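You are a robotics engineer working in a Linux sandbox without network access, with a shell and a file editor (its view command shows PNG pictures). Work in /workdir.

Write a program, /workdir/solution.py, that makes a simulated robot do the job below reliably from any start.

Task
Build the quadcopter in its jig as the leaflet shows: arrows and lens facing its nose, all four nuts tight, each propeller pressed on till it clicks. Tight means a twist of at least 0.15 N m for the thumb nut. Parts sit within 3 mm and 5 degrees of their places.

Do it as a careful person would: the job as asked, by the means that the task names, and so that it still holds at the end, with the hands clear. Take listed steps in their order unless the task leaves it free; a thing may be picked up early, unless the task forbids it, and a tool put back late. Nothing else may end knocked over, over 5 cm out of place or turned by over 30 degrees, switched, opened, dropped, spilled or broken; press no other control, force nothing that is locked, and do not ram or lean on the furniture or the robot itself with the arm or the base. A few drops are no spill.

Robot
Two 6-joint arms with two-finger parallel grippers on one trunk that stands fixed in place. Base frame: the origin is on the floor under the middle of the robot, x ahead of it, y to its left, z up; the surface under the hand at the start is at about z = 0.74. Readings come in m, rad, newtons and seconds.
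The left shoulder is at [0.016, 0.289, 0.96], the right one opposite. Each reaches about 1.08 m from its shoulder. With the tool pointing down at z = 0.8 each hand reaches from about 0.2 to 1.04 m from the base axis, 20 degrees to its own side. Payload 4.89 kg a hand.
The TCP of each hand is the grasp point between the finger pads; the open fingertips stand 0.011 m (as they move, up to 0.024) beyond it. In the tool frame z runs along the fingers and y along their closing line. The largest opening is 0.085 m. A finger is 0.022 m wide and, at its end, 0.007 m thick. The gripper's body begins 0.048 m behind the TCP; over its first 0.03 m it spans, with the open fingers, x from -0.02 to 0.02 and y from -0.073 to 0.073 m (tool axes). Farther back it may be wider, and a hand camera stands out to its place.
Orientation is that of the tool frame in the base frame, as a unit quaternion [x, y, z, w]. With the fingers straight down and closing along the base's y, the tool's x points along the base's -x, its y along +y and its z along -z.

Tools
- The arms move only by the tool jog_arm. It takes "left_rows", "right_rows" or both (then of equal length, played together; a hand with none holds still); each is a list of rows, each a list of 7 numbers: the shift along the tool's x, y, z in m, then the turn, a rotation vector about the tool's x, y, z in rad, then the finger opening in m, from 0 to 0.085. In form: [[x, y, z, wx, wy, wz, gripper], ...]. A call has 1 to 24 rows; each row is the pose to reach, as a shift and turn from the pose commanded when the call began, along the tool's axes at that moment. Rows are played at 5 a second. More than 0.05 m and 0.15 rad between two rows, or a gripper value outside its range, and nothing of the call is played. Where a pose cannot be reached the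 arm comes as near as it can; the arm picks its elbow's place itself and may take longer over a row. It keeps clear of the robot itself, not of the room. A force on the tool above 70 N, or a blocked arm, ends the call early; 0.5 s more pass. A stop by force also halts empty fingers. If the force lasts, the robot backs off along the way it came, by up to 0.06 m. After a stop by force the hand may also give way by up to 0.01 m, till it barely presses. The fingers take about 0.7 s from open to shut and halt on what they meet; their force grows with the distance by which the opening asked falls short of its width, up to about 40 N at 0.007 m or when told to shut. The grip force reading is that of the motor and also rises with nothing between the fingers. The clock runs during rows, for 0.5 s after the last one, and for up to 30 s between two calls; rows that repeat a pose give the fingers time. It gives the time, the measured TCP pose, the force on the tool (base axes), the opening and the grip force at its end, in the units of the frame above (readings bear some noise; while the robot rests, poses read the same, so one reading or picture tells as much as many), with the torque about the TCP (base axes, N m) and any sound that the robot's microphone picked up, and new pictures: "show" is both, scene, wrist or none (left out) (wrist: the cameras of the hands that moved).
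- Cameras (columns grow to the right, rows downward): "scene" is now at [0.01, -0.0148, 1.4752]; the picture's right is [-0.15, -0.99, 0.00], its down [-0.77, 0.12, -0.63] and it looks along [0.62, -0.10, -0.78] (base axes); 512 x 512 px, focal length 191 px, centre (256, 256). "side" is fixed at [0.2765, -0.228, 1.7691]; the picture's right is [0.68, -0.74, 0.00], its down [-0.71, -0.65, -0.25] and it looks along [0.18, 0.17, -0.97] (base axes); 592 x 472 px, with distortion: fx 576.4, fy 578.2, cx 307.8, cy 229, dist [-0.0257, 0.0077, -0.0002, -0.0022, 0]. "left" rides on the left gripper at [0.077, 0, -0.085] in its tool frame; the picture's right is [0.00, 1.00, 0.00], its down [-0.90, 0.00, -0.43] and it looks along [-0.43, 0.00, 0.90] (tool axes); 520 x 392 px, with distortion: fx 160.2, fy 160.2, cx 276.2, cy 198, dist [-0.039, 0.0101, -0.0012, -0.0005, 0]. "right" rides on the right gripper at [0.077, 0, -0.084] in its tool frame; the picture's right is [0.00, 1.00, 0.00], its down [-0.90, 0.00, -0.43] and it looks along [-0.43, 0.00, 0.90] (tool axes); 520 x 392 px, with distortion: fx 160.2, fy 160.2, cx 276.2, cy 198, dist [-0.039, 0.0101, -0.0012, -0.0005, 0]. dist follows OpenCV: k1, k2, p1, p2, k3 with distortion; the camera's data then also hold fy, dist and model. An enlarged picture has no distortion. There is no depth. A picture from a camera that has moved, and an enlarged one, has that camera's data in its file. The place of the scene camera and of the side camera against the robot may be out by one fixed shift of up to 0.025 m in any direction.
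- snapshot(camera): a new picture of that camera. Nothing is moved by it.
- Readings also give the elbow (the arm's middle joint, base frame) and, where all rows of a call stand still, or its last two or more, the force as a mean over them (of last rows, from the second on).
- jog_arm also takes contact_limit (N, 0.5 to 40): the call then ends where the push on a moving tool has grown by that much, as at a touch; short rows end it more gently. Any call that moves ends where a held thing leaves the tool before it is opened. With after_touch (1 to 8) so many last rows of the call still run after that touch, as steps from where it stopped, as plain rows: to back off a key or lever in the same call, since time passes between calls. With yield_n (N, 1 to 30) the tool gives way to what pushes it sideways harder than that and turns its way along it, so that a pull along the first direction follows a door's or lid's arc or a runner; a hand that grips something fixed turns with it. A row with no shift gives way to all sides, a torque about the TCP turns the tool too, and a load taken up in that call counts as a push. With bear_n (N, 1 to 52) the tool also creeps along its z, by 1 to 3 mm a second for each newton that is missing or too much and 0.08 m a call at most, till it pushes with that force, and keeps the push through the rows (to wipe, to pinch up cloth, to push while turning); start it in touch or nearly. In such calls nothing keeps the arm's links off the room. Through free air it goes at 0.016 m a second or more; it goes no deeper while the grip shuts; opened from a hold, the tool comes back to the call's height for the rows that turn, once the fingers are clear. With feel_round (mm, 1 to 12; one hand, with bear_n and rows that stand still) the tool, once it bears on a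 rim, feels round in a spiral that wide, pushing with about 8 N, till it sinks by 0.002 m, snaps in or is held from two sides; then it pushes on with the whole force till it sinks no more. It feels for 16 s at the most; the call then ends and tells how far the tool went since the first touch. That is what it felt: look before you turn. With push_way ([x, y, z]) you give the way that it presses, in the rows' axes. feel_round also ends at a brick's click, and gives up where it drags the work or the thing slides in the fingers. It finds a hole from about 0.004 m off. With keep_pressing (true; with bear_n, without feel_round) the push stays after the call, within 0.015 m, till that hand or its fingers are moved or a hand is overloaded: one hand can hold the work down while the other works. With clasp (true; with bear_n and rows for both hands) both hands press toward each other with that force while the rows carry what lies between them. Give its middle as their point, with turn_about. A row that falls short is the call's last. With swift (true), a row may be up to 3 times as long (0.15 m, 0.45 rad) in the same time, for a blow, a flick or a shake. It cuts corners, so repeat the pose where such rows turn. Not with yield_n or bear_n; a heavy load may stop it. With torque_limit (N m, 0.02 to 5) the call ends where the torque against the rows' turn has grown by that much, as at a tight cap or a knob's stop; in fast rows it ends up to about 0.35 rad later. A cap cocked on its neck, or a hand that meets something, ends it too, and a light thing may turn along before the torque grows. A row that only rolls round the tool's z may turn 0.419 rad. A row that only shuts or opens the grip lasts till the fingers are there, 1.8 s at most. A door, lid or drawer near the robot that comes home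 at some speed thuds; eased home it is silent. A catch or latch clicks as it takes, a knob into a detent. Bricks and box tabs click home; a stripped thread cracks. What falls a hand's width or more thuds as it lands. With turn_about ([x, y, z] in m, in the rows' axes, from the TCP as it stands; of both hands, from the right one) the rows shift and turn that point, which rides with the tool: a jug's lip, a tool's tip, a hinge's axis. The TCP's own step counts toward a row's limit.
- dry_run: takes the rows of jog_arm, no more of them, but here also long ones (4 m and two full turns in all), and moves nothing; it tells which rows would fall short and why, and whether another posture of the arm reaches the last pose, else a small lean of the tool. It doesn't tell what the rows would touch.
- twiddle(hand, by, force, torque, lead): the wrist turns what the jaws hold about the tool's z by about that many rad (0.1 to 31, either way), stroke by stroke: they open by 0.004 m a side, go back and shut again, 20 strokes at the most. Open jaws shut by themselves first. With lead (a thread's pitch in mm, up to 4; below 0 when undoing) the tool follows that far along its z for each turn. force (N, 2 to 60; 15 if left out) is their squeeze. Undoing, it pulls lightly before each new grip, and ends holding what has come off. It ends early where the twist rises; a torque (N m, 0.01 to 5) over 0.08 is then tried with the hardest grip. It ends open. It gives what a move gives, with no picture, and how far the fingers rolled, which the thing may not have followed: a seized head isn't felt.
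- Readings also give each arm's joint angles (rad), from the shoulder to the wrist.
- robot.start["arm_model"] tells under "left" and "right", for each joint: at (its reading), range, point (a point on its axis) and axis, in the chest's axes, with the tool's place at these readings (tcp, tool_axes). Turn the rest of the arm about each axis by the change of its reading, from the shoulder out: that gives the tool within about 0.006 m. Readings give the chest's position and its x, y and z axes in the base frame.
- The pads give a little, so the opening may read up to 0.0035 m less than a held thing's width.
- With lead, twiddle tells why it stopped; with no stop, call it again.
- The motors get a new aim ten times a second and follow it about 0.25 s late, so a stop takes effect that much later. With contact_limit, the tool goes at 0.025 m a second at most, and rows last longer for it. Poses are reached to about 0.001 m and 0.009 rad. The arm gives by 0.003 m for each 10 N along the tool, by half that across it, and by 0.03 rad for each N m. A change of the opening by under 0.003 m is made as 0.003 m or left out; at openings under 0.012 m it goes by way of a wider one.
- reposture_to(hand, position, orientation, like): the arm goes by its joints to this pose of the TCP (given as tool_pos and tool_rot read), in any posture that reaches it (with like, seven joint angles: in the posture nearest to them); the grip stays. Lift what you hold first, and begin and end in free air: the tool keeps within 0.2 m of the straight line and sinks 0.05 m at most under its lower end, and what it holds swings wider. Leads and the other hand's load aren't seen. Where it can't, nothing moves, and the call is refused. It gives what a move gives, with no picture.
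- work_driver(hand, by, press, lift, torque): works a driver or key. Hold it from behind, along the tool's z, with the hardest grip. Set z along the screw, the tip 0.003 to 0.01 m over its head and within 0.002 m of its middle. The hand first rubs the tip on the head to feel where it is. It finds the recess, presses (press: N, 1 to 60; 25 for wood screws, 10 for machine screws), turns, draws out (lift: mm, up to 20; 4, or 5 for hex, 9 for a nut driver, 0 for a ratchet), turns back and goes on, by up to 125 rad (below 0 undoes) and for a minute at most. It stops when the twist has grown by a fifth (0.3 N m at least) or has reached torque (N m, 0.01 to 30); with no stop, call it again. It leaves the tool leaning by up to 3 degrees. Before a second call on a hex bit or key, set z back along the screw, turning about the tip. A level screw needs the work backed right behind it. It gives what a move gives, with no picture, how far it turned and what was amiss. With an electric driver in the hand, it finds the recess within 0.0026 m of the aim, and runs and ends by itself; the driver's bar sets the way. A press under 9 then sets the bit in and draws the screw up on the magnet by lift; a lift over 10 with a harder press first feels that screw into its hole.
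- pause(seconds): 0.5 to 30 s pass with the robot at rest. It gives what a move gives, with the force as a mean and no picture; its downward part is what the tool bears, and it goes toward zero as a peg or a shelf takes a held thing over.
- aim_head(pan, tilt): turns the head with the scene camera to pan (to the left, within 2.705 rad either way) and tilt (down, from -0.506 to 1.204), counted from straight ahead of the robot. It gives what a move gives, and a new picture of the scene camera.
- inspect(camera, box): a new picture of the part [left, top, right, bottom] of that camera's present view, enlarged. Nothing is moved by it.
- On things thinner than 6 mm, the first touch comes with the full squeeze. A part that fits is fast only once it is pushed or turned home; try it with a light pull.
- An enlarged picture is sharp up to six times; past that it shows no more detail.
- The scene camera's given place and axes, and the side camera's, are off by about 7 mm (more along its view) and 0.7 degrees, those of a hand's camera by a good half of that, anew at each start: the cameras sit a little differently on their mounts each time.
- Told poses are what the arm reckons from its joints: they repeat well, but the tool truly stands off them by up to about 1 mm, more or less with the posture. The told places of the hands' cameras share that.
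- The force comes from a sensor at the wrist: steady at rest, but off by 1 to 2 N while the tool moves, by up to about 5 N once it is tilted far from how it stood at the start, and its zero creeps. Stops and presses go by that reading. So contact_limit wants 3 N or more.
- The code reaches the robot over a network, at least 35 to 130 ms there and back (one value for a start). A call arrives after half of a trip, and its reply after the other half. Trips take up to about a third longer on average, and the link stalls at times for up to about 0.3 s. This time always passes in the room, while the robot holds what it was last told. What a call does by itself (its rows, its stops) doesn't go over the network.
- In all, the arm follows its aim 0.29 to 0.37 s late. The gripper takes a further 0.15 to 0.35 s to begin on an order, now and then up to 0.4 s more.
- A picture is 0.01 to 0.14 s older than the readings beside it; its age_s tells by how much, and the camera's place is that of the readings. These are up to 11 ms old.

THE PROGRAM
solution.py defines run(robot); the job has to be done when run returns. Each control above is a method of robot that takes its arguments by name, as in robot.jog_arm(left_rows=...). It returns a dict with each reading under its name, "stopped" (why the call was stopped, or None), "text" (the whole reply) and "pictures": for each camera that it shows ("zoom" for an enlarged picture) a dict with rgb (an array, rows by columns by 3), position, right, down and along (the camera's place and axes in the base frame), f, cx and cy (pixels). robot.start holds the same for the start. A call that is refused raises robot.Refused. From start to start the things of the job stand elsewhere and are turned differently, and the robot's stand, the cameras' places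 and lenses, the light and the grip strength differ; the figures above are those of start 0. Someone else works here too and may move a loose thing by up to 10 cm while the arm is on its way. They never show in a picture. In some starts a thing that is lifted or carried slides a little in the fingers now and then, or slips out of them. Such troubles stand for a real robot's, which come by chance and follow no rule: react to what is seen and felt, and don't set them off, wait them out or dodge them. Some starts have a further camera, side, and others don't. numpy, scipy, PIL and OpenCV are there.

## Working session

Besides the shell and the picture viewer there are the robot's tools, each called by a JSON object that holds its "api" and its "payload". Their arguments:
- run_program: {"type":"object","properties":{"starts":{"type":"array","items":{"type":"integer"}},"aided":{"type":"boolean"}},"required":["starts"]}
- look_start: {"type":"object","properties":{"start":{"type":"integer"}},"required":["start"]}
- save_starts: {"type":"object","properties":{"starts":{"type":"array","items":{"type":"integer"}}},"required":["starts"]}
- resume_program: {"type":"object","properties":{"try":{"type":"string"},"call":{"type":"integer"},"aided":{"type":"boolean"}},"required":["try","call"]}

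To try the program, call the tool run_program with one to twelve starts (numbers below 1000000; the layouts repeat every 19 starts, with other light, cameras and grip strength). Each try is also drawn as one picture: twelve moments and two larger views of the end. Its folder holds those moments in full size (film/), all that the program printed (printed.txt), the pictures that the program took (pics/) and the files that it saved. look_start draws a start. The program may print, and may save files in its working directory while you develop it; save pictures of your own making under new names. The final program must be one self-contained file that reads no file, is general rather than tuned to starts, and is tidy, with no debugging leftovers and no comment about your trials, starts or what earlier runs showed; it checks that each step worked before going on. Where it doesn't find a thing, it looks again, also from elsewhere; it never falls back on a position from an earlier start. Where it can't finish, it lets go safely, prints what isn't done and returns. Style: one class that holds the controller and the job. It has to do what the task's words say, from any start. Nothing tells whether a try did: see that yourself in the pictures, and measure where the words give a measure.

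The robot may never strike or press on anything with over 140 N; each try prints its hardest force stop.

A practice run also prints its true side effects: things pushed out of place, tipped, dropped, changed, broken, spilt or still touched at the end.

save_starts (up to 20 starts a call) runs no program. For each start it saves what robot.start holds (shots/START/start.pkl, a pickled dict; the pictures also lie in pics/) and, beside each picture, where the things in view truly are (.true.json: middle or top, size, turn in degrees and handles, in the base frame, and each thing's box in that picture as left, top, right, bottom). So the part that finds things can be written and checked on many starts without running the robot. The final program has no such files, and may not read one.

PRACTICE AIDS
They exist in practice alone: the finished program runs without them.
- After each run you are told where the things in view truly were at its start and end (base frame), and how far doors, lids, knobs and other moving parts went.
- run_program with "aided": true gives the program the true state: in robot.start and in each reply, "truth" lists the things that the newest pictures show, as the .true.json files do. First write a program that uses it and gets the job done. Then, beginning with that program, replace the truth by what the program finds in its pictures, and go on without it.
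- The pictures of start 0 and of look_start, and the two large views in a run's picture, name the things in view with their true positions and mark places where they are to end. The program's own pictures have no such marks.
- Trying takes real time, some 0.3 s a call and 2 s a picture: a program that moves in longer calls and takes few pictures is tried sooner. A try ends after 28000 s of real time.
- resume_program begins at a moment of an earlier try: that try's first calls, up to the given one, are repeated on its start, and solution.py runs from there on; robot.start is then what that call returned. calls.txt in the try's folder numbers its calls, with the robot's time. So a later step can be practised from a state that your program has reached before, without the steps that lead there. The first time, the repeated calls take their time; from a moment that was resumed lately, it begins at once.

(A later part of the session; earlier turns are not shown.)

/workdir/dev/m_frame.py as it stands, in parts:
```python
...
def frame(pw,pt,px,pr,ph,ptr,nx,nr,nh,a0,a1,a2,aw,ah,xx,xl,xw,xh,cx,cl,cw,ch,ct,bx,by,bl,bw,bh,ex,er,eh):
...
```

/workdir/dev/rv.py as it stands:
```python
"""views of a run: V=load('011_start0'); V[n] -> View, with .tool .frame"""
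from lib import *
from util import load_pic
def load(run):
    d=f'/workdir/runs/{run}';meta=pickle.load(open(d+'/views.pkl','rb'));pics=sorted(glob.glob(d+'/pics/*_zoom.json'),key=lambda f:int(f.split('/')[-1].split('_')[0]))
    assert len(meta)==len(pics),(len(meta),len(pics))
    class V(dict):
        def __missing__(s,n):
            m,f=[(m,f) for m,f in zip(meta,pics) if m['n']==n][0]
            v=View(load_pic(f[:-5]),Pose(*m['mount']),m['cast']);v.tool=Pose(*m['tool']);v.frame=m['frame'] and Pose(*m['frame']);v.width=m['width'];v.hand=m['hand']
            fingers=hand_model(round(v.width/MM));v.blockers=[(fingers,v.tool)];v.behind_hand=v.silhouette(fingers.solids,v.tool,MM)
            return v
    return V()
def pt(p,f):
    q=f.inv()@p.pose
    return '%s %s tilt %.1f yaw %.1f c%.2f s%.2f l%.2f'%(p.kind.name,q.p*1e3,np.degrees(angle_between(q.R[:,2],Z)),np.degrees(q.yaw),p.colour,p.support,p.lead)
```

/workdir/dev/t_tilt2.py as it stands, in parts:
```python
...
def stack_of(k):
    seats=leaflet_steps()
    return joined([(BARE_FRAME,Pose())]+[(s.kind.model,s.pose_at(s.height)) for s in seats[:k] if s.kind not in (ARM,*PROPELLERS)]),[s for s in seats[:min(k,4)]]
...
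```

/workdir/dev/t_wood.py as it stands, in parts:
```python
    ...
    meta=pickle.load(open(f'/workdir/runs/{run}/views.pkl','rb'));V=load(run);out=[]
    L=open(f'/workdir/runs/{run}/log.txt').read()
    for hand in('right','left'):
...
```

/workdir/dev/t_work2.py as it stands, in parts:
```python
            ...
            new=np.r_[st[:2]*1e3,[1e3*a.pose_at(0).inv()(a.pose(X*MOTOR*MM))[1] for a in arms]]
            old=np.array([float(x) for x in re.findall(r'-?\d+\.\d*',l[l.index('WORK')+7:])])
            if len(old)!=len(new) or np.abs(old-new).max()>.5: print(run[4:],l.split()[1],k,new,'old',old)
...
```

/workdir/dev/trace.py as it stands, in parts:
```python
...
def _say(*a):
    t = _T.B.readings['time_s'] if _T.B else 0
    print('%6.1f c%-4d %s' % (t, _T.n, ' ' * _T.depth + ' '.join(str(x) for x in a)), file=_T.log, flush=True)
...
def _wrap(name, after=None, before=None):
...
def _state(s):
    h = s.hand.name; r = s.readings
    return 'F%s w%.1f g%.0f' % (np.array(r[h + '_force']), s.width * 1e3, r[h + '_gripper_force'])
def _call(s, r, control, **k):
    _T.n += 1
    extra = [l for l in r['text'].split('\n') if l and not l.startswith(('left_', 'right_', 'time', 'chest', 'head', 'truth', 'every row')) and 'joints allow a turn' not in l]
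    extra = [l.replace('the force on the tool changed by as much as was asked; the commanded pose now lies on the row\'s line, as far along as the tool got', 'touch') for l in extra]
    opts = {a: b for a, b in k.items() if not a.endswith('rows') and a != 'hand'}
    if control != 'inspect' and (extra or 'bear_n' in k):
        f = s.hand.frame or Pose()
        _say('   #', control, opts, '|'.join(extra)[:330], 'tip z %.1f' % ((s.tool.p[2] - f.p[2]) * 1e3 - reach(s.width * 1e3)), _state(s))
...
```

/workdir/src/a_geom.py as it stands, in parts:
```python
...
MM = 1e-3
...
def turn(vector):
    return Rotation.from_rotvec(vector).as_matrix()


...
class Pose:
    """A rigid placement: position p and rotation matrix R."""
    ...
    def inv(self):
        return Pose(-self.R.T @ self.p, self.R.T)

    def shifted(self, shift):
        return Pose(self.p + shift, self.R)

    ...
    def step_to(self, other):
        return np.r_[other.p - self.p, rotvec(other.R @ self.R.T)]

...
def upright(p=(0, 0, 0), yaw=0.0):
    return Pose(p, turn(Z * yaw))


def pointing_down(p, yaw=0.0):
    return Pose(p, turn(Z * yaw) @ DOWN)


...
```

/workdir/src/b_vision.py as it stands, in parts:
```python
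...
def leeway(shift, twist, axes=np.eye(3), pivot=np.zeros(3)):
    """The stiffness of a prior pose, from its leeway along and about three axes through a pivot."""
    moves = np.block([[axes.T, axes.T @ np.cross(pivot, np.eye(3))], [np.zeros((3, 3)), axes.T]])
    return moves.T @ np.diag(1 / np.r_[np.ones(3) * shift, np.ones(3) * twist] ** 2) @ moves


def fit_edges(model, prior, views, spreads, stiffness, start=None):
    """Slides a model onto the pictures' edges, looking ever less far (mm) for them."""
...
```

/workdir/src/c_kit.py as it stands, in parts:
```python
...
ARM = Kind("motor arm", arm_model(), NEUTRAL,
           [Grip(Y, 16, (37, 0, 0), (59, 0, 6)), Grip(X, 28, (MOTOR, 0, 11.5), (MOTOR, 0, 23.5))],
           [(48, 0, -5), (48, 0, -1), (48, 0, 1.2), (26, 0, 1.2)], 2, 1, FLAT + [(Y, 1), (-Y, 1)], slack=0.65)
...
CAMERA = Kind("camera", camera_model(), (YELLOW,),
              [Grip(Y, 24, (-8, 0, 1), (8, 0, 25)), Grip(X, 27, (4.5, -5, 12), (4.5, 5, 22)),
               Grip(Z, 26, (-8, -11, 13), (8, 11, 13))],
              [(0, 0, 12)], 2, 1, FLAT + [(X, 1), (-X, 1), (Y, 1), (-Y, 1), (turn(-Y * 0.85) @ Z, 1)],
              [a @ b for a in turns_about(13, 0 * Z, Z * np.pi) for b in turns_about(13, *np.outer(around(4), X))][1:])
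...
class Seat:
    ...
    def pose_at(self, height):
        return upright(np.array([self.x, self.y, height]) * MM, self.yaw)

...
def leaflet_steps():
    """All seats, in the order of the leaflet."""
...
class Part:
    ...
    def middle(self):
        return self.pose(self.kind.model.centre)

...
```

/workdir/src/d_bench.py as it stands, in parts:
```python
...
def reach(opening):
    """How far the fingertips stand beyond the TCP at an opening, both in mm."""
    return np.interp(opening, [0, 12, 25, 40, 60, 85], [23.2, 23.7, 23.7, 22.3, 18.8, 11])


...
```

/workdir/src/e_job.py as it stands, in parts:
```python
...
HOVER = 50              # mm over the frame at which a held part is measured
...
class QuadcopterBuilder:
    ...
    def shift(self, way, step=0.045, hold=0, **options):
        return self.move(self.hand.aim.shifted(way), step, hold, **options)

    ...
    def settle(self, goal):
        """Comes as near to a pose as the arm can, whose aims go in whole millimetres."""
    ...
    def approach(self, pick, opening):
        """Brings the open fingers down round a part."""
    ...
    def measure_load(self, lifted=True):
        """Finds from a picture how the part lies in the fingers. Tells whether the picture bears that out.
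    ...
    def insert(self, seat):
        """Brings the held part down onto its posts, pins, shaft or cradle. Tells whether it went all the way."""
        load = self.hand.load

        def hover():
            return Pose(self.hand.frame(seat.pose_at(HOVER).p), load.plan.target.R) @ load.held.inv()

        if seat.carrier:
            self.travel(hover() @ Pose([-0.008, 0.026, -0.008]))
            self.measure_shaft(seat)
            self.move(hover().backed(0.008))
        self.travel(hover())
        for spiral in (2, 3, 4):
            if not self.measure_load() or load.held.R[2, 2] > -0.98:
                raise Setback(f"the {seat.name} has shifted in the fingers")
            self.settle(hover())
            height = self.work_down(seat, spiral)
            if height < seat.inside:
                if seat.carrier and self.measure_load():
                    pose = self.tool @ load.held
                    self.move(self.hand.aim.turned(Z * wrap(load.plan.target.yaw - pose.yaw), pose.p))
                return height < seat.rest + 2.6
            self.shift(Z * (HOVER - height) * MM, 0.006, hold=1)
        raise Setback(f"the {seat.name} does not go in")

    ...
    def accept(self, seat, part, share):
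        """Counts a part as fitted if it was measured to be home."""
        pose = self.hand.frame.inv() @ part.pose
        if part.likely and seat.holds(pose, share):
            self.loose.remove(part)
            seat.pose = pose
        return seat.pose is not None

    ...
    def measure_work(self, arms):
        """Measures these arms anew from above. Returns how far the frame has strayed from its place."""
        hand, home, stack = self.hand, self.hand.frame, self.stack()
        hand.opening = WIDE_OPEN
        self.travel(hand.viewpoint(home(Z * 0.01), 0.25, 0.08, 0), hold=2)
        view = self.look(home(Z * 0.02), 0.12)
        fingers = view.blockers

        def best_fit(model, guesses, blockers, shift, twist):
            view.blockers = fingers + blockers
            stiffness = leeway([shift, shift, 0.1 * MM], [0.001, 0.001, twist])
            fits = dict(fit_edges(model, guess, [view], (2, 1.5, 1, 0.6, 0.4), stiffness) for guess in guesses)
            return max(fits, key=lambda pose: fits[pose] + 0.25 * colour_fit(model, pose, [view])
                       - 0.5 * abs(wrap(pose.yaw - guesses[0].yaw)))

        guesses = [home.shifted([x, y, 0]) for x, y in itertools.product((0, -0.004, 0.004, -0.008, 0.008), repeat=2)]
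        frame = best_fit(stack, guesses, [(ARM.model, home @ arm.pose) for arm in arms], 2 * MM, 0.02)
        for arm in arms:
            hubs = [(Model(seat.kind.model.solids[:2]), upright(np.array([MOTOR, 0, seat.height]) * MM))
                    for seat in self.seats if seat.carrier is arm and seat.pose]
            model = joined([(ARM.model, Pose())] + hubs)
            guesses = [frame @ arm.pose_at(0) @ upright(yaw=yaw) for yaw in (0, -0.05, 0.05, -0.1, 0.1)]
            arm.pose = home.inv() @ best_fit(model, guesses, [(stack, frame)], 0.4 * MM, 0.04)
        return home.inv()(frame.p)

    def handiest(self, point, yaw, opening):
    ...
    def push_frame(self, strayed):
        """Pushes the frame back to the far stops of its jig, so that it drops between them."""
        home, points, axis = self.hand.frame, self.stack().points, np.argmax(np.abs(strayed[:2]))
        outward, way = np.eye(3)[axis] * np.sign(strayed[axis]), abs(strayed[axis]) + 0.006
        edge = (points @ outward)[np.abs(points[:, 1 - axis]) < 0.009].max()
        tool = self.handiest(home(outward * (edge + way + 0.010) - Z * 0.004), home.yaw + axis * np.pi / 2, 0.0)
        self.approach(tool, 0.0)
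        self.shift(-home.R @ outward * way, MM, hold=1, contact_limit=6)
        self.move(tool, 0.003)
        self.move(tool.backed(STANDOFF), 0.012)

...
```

```bash
cd /workdir; cp -r src old/src_020; python - <<'E'
import sys; sys.path.insert(0,'dev'); from ed import *
sub(J,'''        """Measures these arms anew from above. Returns how far the frame has strayed from its place."""
''','''        """Measures these arms anew from above. Returns how far the frame has strayed from its place.

        A frame that rides on a stop leans away from it, so both show best at a point well under its middle.
        """
''')
sub(J,'''        for arm in arms:
            hubs =''','''        leaning, _ = fit_edges(stack, frame, [view], (2, 1.5, 1, 0.6, 0.4), leeway(2 * MM, [0.03, 0.03, 0.02]))
        for arm in arms:
            hubs =''')
sub(J,'''        return home.inv()(frame.p)
''','''        return home.inv()(leaning(-Z * 0.1))[:2]
''')
sub(J,"np.argmax(np.abs(strayed[:2]))","np.argmax(np.abs(strayed))")
E
cat dev/lib.py | head -20; cat > dev/t_work3.py <<'E'
from rv import *
import re
rows=[]
from t_tilt2 import stack_of
for run in sys.argv[1:]:
    V=load(run);L=open(f'/workdir/runs/{run}/log.txt').read().split('\n');name=None;seats=leaflet_steps()
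    W=[x for x in L if ' WORK ' in x]
    for l in L:
        if ' == ' in l: name=l.split('== ')[1]
        if ' WORK ' in l:
            k=[s.name for s in seats].index(name)+(l is W[-1]);v=V[int(l.split()[1][1:])]
            home=v.frame;stack,arms=stack_of(k);v.blockers=v.blockers+[(ARM.model,home@a.pose_at(0)) for a in arms]
            old=np.array([float(x) for x in re.findall(r'-?\d+\.\d*',l[l.index('WORK')+7:])])[:2]
            fr,_=fit_edges(stack,home.shifted(np.r_[old*1e-3,0]),[v],(1,.6,.4),leeway([2*MM,2*MM,.1*MM],[.001,.001,.02]))
            le,s=fit_edges(stack,fr,[v],(2,1.5,1,.6,.4),leeway(2*MM,[.03,.03,.02]));q=home.inv()@le
            st=q(-Z*.1)[:2]*1e3;rows.append((k,*st,*np.degrees(Pose().step_to(q)[3:5]),q.p[2]*1e3))
            if np.abs(st).max()>1.5: print(run,l.split()[1],'k',k,'old',old,'new',st.round(1),'tilt',np.degrees(Pose().step_to(q)[3:5]).round(1),'z %.1f'%(q.p[2]*1e3),flush=True)
R=np.array(rows)
for k in sorted(set(R[:,0])):
    r=R[R[:,0]==k];print(int(k),len(r),'mean',r[:,1:].mean(0).round(2),'sd',r[:,1:].std(0).round(2),'max',np.abs(r[:,1:]).max(0).round(1))
E
cd dev; (timeout 560 python t_work3.py $(cd ../runs; ls -d 019_start*) > /tmp/w3a.txt 2>&1 &  timeout 560 python t_work3.py $(cd ../runs; ls -d 018_start*) > /tmp/w3b.txt 2>&1; wait); cat /tmp/w3a.txt | cut -c1-170 | head -60; grep -c start /tmp/w3b.txt
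```

```text
import sys,time,glob;sys.path.insert(0,'/workdir/dev')
import pickle,numpy as np,cv2
from util import save,montage
for _f in sorted(glob.glob('/workdir/src/*.py')): exec(compile(open(_f).read(),_f,'exec'))
np.set_printoptions(linewidth=200,precision=2,suppress=True)
import ds
PAL=np.array([(90,140,170),(200,170,120),(128,128,128),(255,0,0),(255,128,0),(255,255,0),(128,255,0),(0,120,40),(0,0,255),(255,255,255),(0,0,0),(190,190,190),(255,0,255)],np.uint8)
def dsload(s):
    D=ds.load(s,globals());D['cast']={}
    for h in('left','right'):
        e=[e for e in D['log'] if e['tag']=='jig' and e['hand']==h][0]
        D['cast'][h]=np.median(chroma(e['pic']['rgb']).reshape(-1,2),0)-MAT_CHROMA
    D['view']=lambda e:View(e['pic'],D['mount'][e['hand']],D['cast'][e['hand']])
    return D
def overlay(v,items,gam=.8,flip=True):
    im=(255*(v.rgb/255.)**gam).astype(np.uint8).copy()
    for model,pose in items:
        idx=model.visible(pose.inv()(v.camera.p))
        for p in np.clip(v.pixels(pose(model.points[idx])),-999,999): cv2.circle(im,(int(round(p[0]*16)),int(round(p[1]*16))),14,(255,0,255),-1,cv2.LINE_AA,4)
    return im[::-1,::-1].copy() if flip else im
019_start192 c606 k 15 old [0.3 0.4] new [1.8 0.9] tilt [ 0.2 -0.7] z 0.2
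019_start192 c675 k 17 old [0.1 0.1] new [1.5 0.4] tilt [ 0.1 -0.6] z -0.1
019_start192 c717 k 18 old [ 0.3 -0.1] new [1.7 0.1] tilt [ 0.1 -0.6] z -0.1
019_start192 c757 k 19 old [0.6 0.1] new [1.7 0.4] tilt [ 0.1 -0.5] z -0.2
019_start192 c808 k 20 old [0.4 0.5] new [1.7 0.8] tilt [ 0.1 -0.5] z -0.1
019_start194 c744 k 18 old [0.3 0.3] new [ 1.7 -0.6] tilt [-0.3 -0.6] z -0.2
019_start194 c783 k 19 old [0.5 0.4] new [ 1.6 -0.6] tilt [-0.4 -0.4] z -0.4
019_start194 c823 k 20 old [0.6 0.5] new [ 1.6 -0.5] tilt [-0.4 -0.4] z -0.2
019_start195 c277 k 7 old [0.2 0. ] new [-2.7  0.2] tilt [0.1 1.5] z 1.2
019_start195 c469 k 14 old [ 0.4 -0.4] new [ 1.6 -0.6] tilt [-0.1 -0.5] z -0.3
019_start195 c513 k 15 old [0.4 0.2] new [1.7 0.4] tilt [ 0.1 -0.6] z -0.0
019_start195 c708 k 20 old [0.6 0.2] new [1.7 0.1] tilt [-0.  -0.5] z -0.4
019_start198 c536 k 14 old [ 0.  -0.2] new [ 0.9 -1.7] tilt [-0.6 -0.4] z 0.3
019_start198 c564 k 15 old [-0.  -0.3] new [ 0.6 -1.5] tilt [-0.5 -0.2] z -0.2
019_start200 c337 k 7 old [ 0.4 -0.1] new [-3.1  0.3] tilt [0.2 1.5] z 1.7
019_start200 c366 k 8 old [0.1 0.1] new [-3.4  0.5] tilt [0.2 1.5] z 1.6
019_start200 c394 k 9 old [ 0.2 -0. ] new [-3.2  0.5] tilt [0.2 1.4] z 1.9
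019_start200 c423 k 10 old [-1.2 -0.5] new [-5.4  0. ] tilt [0.2 1.9] z 1.7
019_start200 c449 k 11 old [-0.6 -0.5] new [-4.8 -0.4] tilt [0.  1.9] z 1.3
019_start200 c476 k 12 old [-0.1 -0.6] new [-4.5 -1.1] tilt [-0.3  1.8] z 1.6
019_start203 c681 k 20 old [0.6 0.3] new [1.6 0.1] tilt [-0.1 -0.4] z -0.2
019_start204 c275 k 7 old [0.5 0.3] new [ 0.8 -3.6] tilt [-1.8 -0.2] z 0.9
019_start204 c300 k 8 old [0.5 0.4] new [-0.3 -2.4] tilt [-1.4  0.2] z 1.8
019_start204 c457 k 12 old [ 0.1 -0.3] new [ 0.8 -2.2] tilt [-1.  -0.4] z -0.3
019_start206 c403 k 7 old [0.1 0.2] new [-3.5  0.6] tilt [0.2 1.6] z 1.6
019_start206 c430 k 8 old [-0.   0.3] new [-4.1  0.7] tilt [0.2 1.8] z 1.9
019_start206 c458 k 9 old [-0.4 -0.2] new [-4.4  0.5] tilt [0.3 1.8] z 1.8
019_start206 c484 k 10 old [-0.4  0. ] new [-3.9  0.7] tilt [0.3 1.5] z 2.1
019_start206 c510 k 11 old [-0.4  0. ] new [-3.4  0.6] tilt [0.3 1.4] z 1.6
019_start206 c540 k 12 old [0.4 0.1] new [-3.2 -0.8] tilt [-0.5  1.3] z 1.5
019_start206 c640 k 15 old [ 0.7 -0.2] new [ 1.7 -0.6] tilt [-0.2 -0.4] z -0.4
019_start206 c708 k 17 old [0.4 0.6] new [1.5 0.5] tilt [-0.1 -0.5] z -0.2
019_start206 c747 k 18 old [0.8 0.4] new [1.8 0.1] tilt [-0.1 -0.4] z -0.1
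019_start207 c656 k 14 old [ 0.3 -0.3] new [ 1.7 -0.7] tilt [-0.2 -0.6] z -0.3
019_start207 c836 k 19 old [0.7 0.1] new [ 2.  -0.3] tilt [-0.2 -0.5] z -0.1
019_start207 c876 k 20 old [0.5 0.3] new [ 1.7 -0.1] tilt [-0.2 -0.5] z -0.1
0 30 mean [ 0.18 -0.33 -0.12 -0.04  0.3 ] sd [0.34 0.21 0.07 0.13 0.33] max [0.8 0.9 0.3 0.2 1. ]
1 13 mean [-0.01 -0.34 -0.1   0.07  0.33] sd [0.38 0.21 0.07 0.12 0.33] max [0.7 0.9 0.2 0.3 1. ]
2 12 mean [ 0.12 -0.28 -0.1   0.    0.38] sd [0.26 0.2  0.07 0.09 0.37] max [0.5 0.8 0.2 0.2 1. ]
3 12 mean [ 0.03 -0.3  -0.09  0.03  0.34] sd [0.42 0.25 0.07 0.14 0.47] max [0.7 0.9 0.2 0.3 1.1]
4 13 mean [-0.03 -0.26 -0.05  0.06  0.45] sd [0.34 0.22 0.08 0.13 0.44] max [0.5 0.6 0.2 0.3 1.3]
5 12 mean [ 0.42 -0.01  0.   -0.12  0.11] sd [0.51 0.53 0.11 0.12 0.46] max [1.3 1.1 0.2 0.3 0.9]
6 17 mean [ 0.24  0.1   0.03 -0.08 -0.09] sd [0.53 0.34 0.08 0.15 0.4 ] max [1.1 0.8 0.2 0.4 0.8]
7 15 mean [-0.91 -0.15 -0.06  0.33  0.83] sd [1.18 0.94 0.48 0.61 0.41] max [3.5 3.6 1.8 1.6 1.7]
8 12 mean [-0.73 -0.08 -0.05  0.28  0.91] sd [1.42 0.77 0.42 0.63 0.58] max [4.1 2.4 1.4 1.8 1.9]
9 14 mean [-0.51 -0.06  0.07  0.22  0.81] sd [1.41 0.4  0.13 0.59 0.51] max [4.4 0.7 0.3 1.8 1.9]
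10 16 mean [-0.48 -0.    0.08  0.17  0.85] sd [1.63 0.3  0.12 0.59 0.57] max [5.4 0.7 0.3 1.9 2.1]
11 12 mean [-0.47  0.03  0.08  0.18  0.91] sd [1.69 0.29 0.1  0.68 0.34] max [4.8 0.6 0.3 1.9 1.6]
12 12 mean [ 0.05 -0.84 -0.36  0.02  0.42] sd [1.78 0.67 0.33 0.72 0.61] max [4.5 2.2 1.  1.8 1.6]
13 18 mean [ 0.91 -0.54 -0.18 -0.42  0.01] sd [0.26 0.32 0.13 0.12 0.36] max [1.3 1.2 0.4 0.6 0.7]
14 21 mean [ 1.18 -0.65 -0.2  -0.43 -0.11] sd [0.24 0.4  0.13 0.09 0.23] max [1.7 1.7 0.6 0.6 0.5]
15 21 mean [ 1.1  -0.36 -0.08 -0.43 -0.11] sd [0.38 0.7  0.2  0.1  0.28] max [1.8 1.5 0.5 0.7 0.6]
16 17 mean [ 0.92 -0.21 -0.03 -0.4  -0.26] sd [0.34 0.76 0.28 0.09 0.26] max [1.4 1.4 0.6 0.6 0.7]
17 12 mean [ 1.19 -0.29 -0.14 -0.43 -0.26] sd [0.23 0.5  0.15 0.09 0.18] max [1.5 1.2 0.4 0.6 0.8]
18 13 mean [ 1.4  -0.43 -0.16 -0.44 -0.25] sd [0.21 0.43 0.13 0.07 0.19] max [1.8 1.3 0.3 0.6 0.7]
19 17 mean [ 1.26 -0.41 -0.17 -0.38 -0.22] sd [0.31 0.47 0.15 0.08 0.22] max [2.  1.2 0.4 0.5 0.7]
20 12 mean [ 1.4  -0.2  -0.15 -0.4  -0.27] sd [0.27 0.46 0.16 0.08 0.21] max [1.7 0.9 0.4 0.5 0.7]
17
```

```bash
cd /workdir; for r in 019_start200 019_start206 019_start221 018_start188 018_start164 019_start195; do echo "--- $r"; awk '/ == /{c=($0 ~ /camera/)} c' runs/$r/log.txt | awk '/inhand/{p=1} p' | grep -v WORK | cut -c1-330 | sed 's/the force on the tool//; s/jog_arm//' | cut -c8-300; done | head -70
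```

```text
--- 019_start200
c328    inhand d [-1.   0.1 -0.1] [-0.2 -0.2 -0.1] own c1.05 s0.59 
c330    settle miss [-0.4  0.2 -0.3]
c331     #  {'contact_limit': 7} stopped in row 17 (right hand): touch tip z 18.2 F[ 1.  -0.3  1.1] w24.0 g28
c331    lowered to 6.1 (rest 0.0) F[ 1.  -0.3  1.1] w24.0 g28
c332     #  {'bear_n': 9, 'feel_round': 2} the right tool went since the first touch: [0.0009, -0.0002, -0.002] tip z 8.7 F[3.8 1.4 7.8] w24.0 g28
c332    lowered to -3.4 (rest 0.0) F[3.8 1.4 7.8] w24.0 g28
c335    examine OK camera [55.2 -0.3 -0.0] tilt 0.1 yaw 0.0 c1.02 s0.57 l0.21 d [ 0.2 -0.3 -0. ]
--- 019_start206
c393    inhand d [0.2 0.4 0.5] [ 0.1 -0.1  0.5] own c1.10 s0.57 
c396    settle miss [ 0.3 -0.3  0.3]
c397     #  {'contact_limit': 7} stopped in row 19 (right hand): touch tip z 18.0 F[-0.3 -0.8 -0.3] w24.0 g39
c397    lowered to 5.8 (rest 0.0) F[-0.3 -0.8 -0.3] w24.0 g39
c398     #  {'bear_n': 9, 'feel_round': 2} the right tool went since the first touch: [0.0009, -0.0004, -0.0021] tip z 8.2 F[ 5.7 -4.4  8.3] w24.0 g39
c398    lowered to -4.0 (rest 0.0) F[ 5.7 -4.4  8.3] w24.0 g39
c401    examine OK camera [54.5 0.5 -0.0] tilt 0.1 yaw 0.7 c1.03 s0.64 l0.23 d [-0.5  0.5 -0. ]
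--- 019_start221
c299    inhand d [-1.2 -0.8  0.3] [ 0.1 -0.  -1. ] own c1.10 s0.61 
c301    settle miss [-0.2  0.5  0.6]
c302     #  {'contact_limit': 7} stopped in row 18 (right hand): touch tip z 17.9 F[-0.3  0.3  1.4] w24.0 g29
c302    lowered to 5.9 (rest 0.0) F[-0.3  0.3  1.4] w24.0 g29
c303     #  {'bear_n': 9, 'feel_round': 2} the right tool went since the first touch: [0.0003, 0.0013, -0.0016] tip z 16.1 F[-2.9  3.5  8.8] w24.0 g29
c304     #  {'contact_limit': 7} stopped in row 4 (right hand): touch tip z 17.0 F[-2.5 -0.2  4.3] w24.0 g29
c304    lowered to 4.9 (rest 0.0) F[-2.5 -0.2  4.3] w24.0 g29
c306    inhand d [0.5 0.  0. ] [ 0.   0.1 -0.1] own c1.08 s0.61 
c309    settle miss [-0.5 -0.5  0.5]
c310     #  {'contact_limit': 7} stopped in row 19 (right hand): touch tip z 17.3 F[1.2 0.3 0.1] w24.0 g29
c310    lowered to 5.2 (rest 0.0) F[1.2 0.3 0.1] w24.0 g29
c311     #  {'bear_n': 9, 'feel_round': 3} the right tool went since the first touch: [0.0003, 0.0, -0.0067]|stopped in row 2 (right hand): it sank and bears again, or is held from two sides; the commanded pose is now the measured one tip z 9.7 F[-0.3 -0.2  3.9] w24.0 g29
c311    lowered to -2.4 (rest 0.0) F[-0.3 -0.2  3.9] w24.0 g29
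c314    examine OK camera [55.1 0.2 0.0] tilt 0.0 yaw 0.2 c1.03 s0.64 l0.22 d [0.1 0.2 0. ]
--- 018_start188
c356    inhand d [0.1 0.7 0.4] [ 0.   0.  -0.2] own c1.07 s0.62 
c357    settle miss [0.2 0.2 0.5]
c358     #  {'contact_limit': 7} stopped in row 18 (right hand): touch tip z 19.0 F[ 0.2 -0.4  1.4] w24.1 g36
c358    lowered to 6.4 (rest 0.0) F[ 0.2 -0.4  1.4] w24.1 g36
c359     #  {'bear_n': 9, 'feel_round': 2} the right tool went since the first touch: [0.0005, 0.0, -0.0015] tip z 17.5 F[-0.1  2.8  8.3] w24.1 g37
c360     #  {'contact_limit': 7} stopped in row 5 (right hand): touch tip z 18.3 F[-1.   0.1  4.8] w24.1 g37
c360    lowered to 5.7 (rest 0.0) F[-1.   0.1  4.8] w24.1 g37
c362    inhand d [-0.2 -0.4 -0. ] [-0.2 -0.1 -0.4] own c1.05 s0.60 
c364    settle miss [0.3 0.3 0.4]
c365     #  {'contact_limit': 7} stopped in row 19 (right hand): touch tip z 19.1 F[ 0.3 -0.3  1.4] w24.1 g37
c365    lowered to 6.5 (rest 0.0) F[ 0.3 -0.3  1.4] w24.1 g37
c366     #  {'bear_n': 9, 'feel_round': 3} the right tool went since the first touch: [0.0027, 0.0012, -0.0081]|stopped in row 2 (right hand): it sank and bears again, or is held from two sides; the commanded pose is now the measured one tip z 10.4 F[-1.2 -1.8  3.9] w24.1 g37
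c366    lowered to -2.2 (rest 0.0) F[-1.2 -1.8  3.9] w24.1 g37
c369    examine DOUBT camera [56.1 1.1 -0.0] tilt 0.0 yaw 0.6 c1.07 s0.68 l0.21 d [1.1 1.1 0. ]
c369  == camera
c371    chose left camera [56.1 1.1 -0.0] tilt 0.0 yaw 0.6 c1.07 s0.68 l0.21
c375    reloc 1 camera [56.3 1.1 0.1] tilt 0.0 yaw 0.5 c1.59 s0.53 l0.17
c377    plan cost 0.8 fit w24 open 33 tilt 0 head 0.01 tip [ 0.  0. 12.] -> [55.0 -0.0 0.0] tilt 0.0 yaw 0.0 tilt 0 head -0.00
c381    reloc 2 camera [56.4 1.2 -0.5] tilt 0.0 yaw 0.5 c1.39 s0.52 l0.12
c382    plan cost 0.8 fit w24 open 33 tilt 0 head 0.01 tip [ 0.  0. 12.] -> [55.0 -0.0 0.0] tilt 0.0 yaw 0.0 tilt 0 head -0.00
c385    reloc 3 camera [56.3 1.1 -0.7] tilt 0.0 yaw 0.8 c1.28 s0.55 l0.19
c385    examine OK camera [56.3 1.1 -0.7] tilt 0.0 yaw 0.8 c1.28 s0.55 l0.19 d [ 1.3  1.1 -0.7]
--- 018_start164
c303    inhand d [-0.3  0.4  0.3] [-0.  -0.1 -0.8] own c1.04 s0.55 
c306    settle miss [0.4 0.1 0.5]
c307     #  {'contact_limit': 7} stopped in row 18 (right hand): touch tip z 17.9 F[ 0.4 -0.5  1.5] w24.1 g38
c307    lowered to 6.5 (rest 0.0) F[ 0.4 -0.5  1.5] w24.1 g38
c308     #  {'bear_n': 9, 'feel_round': 2} the right tool went since the first touch: [0.0018, 0.0004, -0.0016] tip z 16.0 F[-0.7  0.4  8. ] w24.1 g38
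c309     #  {'contact_limit': 7} stopped in row 3 (right hand): touch tip z 16.5 F[ 2.2 -0.1  0.4] w24.1 g38
c309    lowered to 5.1 (rest 0.0) F[ 2.2 -0.1  0.4] w24.1 g38
c311    inhand d [ 0.   0.3 -0.1] [-0.1  0.1 -0.2] own c0.91 s0.58 
c313    settle miss [-0.2  0.2 -0.1]
c314    lowered to -1.3 (rest 0.0) F[ 2.6 -1.   4.2] w24.1 g39
c317    examine OK camera [54.7 -0.3 0.0] tilt 0.1 yaw -0.2 c1.04 s0.64 l0.21 d [-0.3 -0.3  0. ]
--- 019_start195
c268    inhand d [-0.8 -0.3 -0.2] [ 0.1 -2.   0.9] own c1.09 s0.56 
c271    settle miss [-0.6 -0.2 -0.4]
c272    lowered to -1.9 (rest 0.0) F[ 1.  -0.2  3.7] w23.9 g34
```

```bash
cd /workdir; python - <<'E'
import sys; sys.path.insert(0,'dev'); from ed import *
sub(J,'''        A frame that rides on a stop leans away from it, so both show best at a point well under its middle.
''','''        A frame that leans rides on the stops of its higher side, and counts as strayed to that side.
''')
sub(J,'''        return home.inv()(leaning(-Z * 0.1))[:2]
''','''        lean = (home.inv() @ leaning).R[:2, 2]
        return home.inv()(frame.p)[:2] - 0.004 * np.sign(lean) * (np.abs(lean) > np.radians(1))
''')
sub(J,'''            seat.pose = pose
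        return seat.pose is not None''','''            seat.pose = upright(np.r_[pose.p[:2], seat.height * MM], pose.yaw)
        return seat.pose is not None''')
sub(J,'''            if height < seat.inside:
                if seat.carrier and self.measure_load():''','''            if height < seat.inside:
                if seat.kind is CAMERA:     # its cradle overhangs the jig, so the frame has to be let down level again
                    self.settle(hover().shifted(Z * (max(height, seat.rest) - HOVER) * MM))
                if seat.carrier and self.measure_load():''')
E
grep -n "def upright" -A4 src/a_geom.py; grep -n "WORK\|PUSH" dev/trace.py | cut -c1-260; cat build.sh; cat /tmp/w3b.txt | grep start | cut -c1-130
```

```text
94:def upright(p=(0, 0, 0), yaw=0.0):
95-    return Pose(p, turn(Z * yaw))
96-
97-
98-def pointing_down(p, yaw=0.0):
90:    _say('  WORK', s.hand.name[0], strayed[:2] * 1e3, np.array(sw))
92:_wrap('measure_work', _work); _wrap('pinch', lambda s, r, *a: _say('  PINCH')); _wrap('push_frame', lambda s, r, *a: _say('  PUSH')); _wrap('handiest')
#!/bin/bash
# ./build.sh [final | tweak-file]
cd /workdir
python - "$@" <<'P'
import sys,glob
s='\n\n\n'.join(open(f).read().strip('\n') for f in sorted(glob.glob('src/*.py')))+'\n'
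if sys.argv[1:]!=['final']:
    s+=open('dev/trace.py').read()+''.join(open(f).read() for f in sys.argv[1:])
open('solution.py','w').write(s);compile(s,'solution.py','exec');print(len(s.split('\n')),'lines')
P
018_start159 c730 k 17 old [0.3 0.3] new [ 1.6 -0.6] tilt [-0.4 -0.5] z -0.3
018_start159 c770 k 18 old [0.4 0.2] new [ 1.6 -0.6] tilt [-0.3 -0.5] z -0.1
018_start163 c528 k 14 old [0.8 0.1] new [ 1.8 -0.9] tilt [-0.4 -0.4] z -0.6
018_start163 c555 k 14 old [ 0.6 -0.2] new [ 1.6 -1. ] tilt [-0.4 -0.4] z -0.5
018_start163 c642 k 16 old [0.3 0.3] new [1.4 1.7] tilt [ 0.6 -0.4] z -0.3
018_start163 c665 k 16 old [ 0.6 -0. ] new [1.6 0.9] tilt [ 0.4 -0.4] z -0.2
018_start163 c706 k 17 old [ 0.6 -0.1] new [ 1.7 -1.1] tilt [-0.4 -0.5] z -0.4
018_start163 c746 k 18 old [ 0.7 -0.2] new [ 1.8 -1.3] tilt [-0.4 -0.5] z -0.2
018_start163 c788 k 19 old [0.7 0.3] new [ 1.8 -0.6] tilt [-0.4 -0.4] z -0.5
018_start163 c834 k 20 old [ 0.5 -0.1] new [ 1.6 -0.9] tilt [-0.3 -0.5] z -0.3
018_start166 c291 k 6 old [-1.9  0.4] new [-5.6  0.6] tilt [0.1 1.8] z 1.1
018_start166 c734 k 19 old [0.8 0.4] new [ 1.5 -0.2] tilt [-0.2 -0.3] z -0.3
018_start169 c923 k 19 old [0.7 0.2] new [ 1.8 -0.4] tilt [-0.2 -0.4] z -0.0
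018_start169 c962 k 20 old [0.8 0.4] new [ 1.7 -0.1] tilt [-0.2 -0.4] z -0.2
018_start170 c727 k 18 old [0.3 0.5] new [1.5 0.9] tilt [ 0.2 -0.5] z -0.2
018_start170 c765 k 19 old [0.7 0.6] new [1.9 1.3] tilt [ 0.3 -0.5] z -0.2
018_start188 c734 k 15 old [0.2 0.3] new [ 1.5 -0.1] tilt [-0.2 -0.5] z -0.1
```

```bash
cd /workdir; cat > dev/tw_tilt.py <<'E'
def TWEAK(B):
    rng = np.random.default_rng(int(abs(B.readings["right_tool_pos"][0]) * 1e4))
    def tilt(s, r, seat, part):
        f = s.hand.frame
        if f.p[0] > .49 or seat.name != "camera" or getattr(seat, "bumped", 0): return
        seat.bumped = 1; way = turn(Z * rng.choice([0, 0, .9, -.9, 1.5, -1.5])) @ -X * rng.uniform(.002, .003)
        tool = pointing_down(f(np.array([55, 0, 29 + reach(0)]) * MM), 0)
        s.approach(tool, 0.0); s.shift(-Z * .009, .002, hold=1); _say("  press", _state(s)); s.shift(way, .001, hold=1); _say("  drag", _state(s)); s.shift(Z * .01, .002, hold=1); s.shift(Z * .04, .01)
        _say("  TILT", way * 1e3)
    _wrap("fasten", tilt)
E
./build.sh dev/tw_tilt.py
```

```text
2254 lines
```

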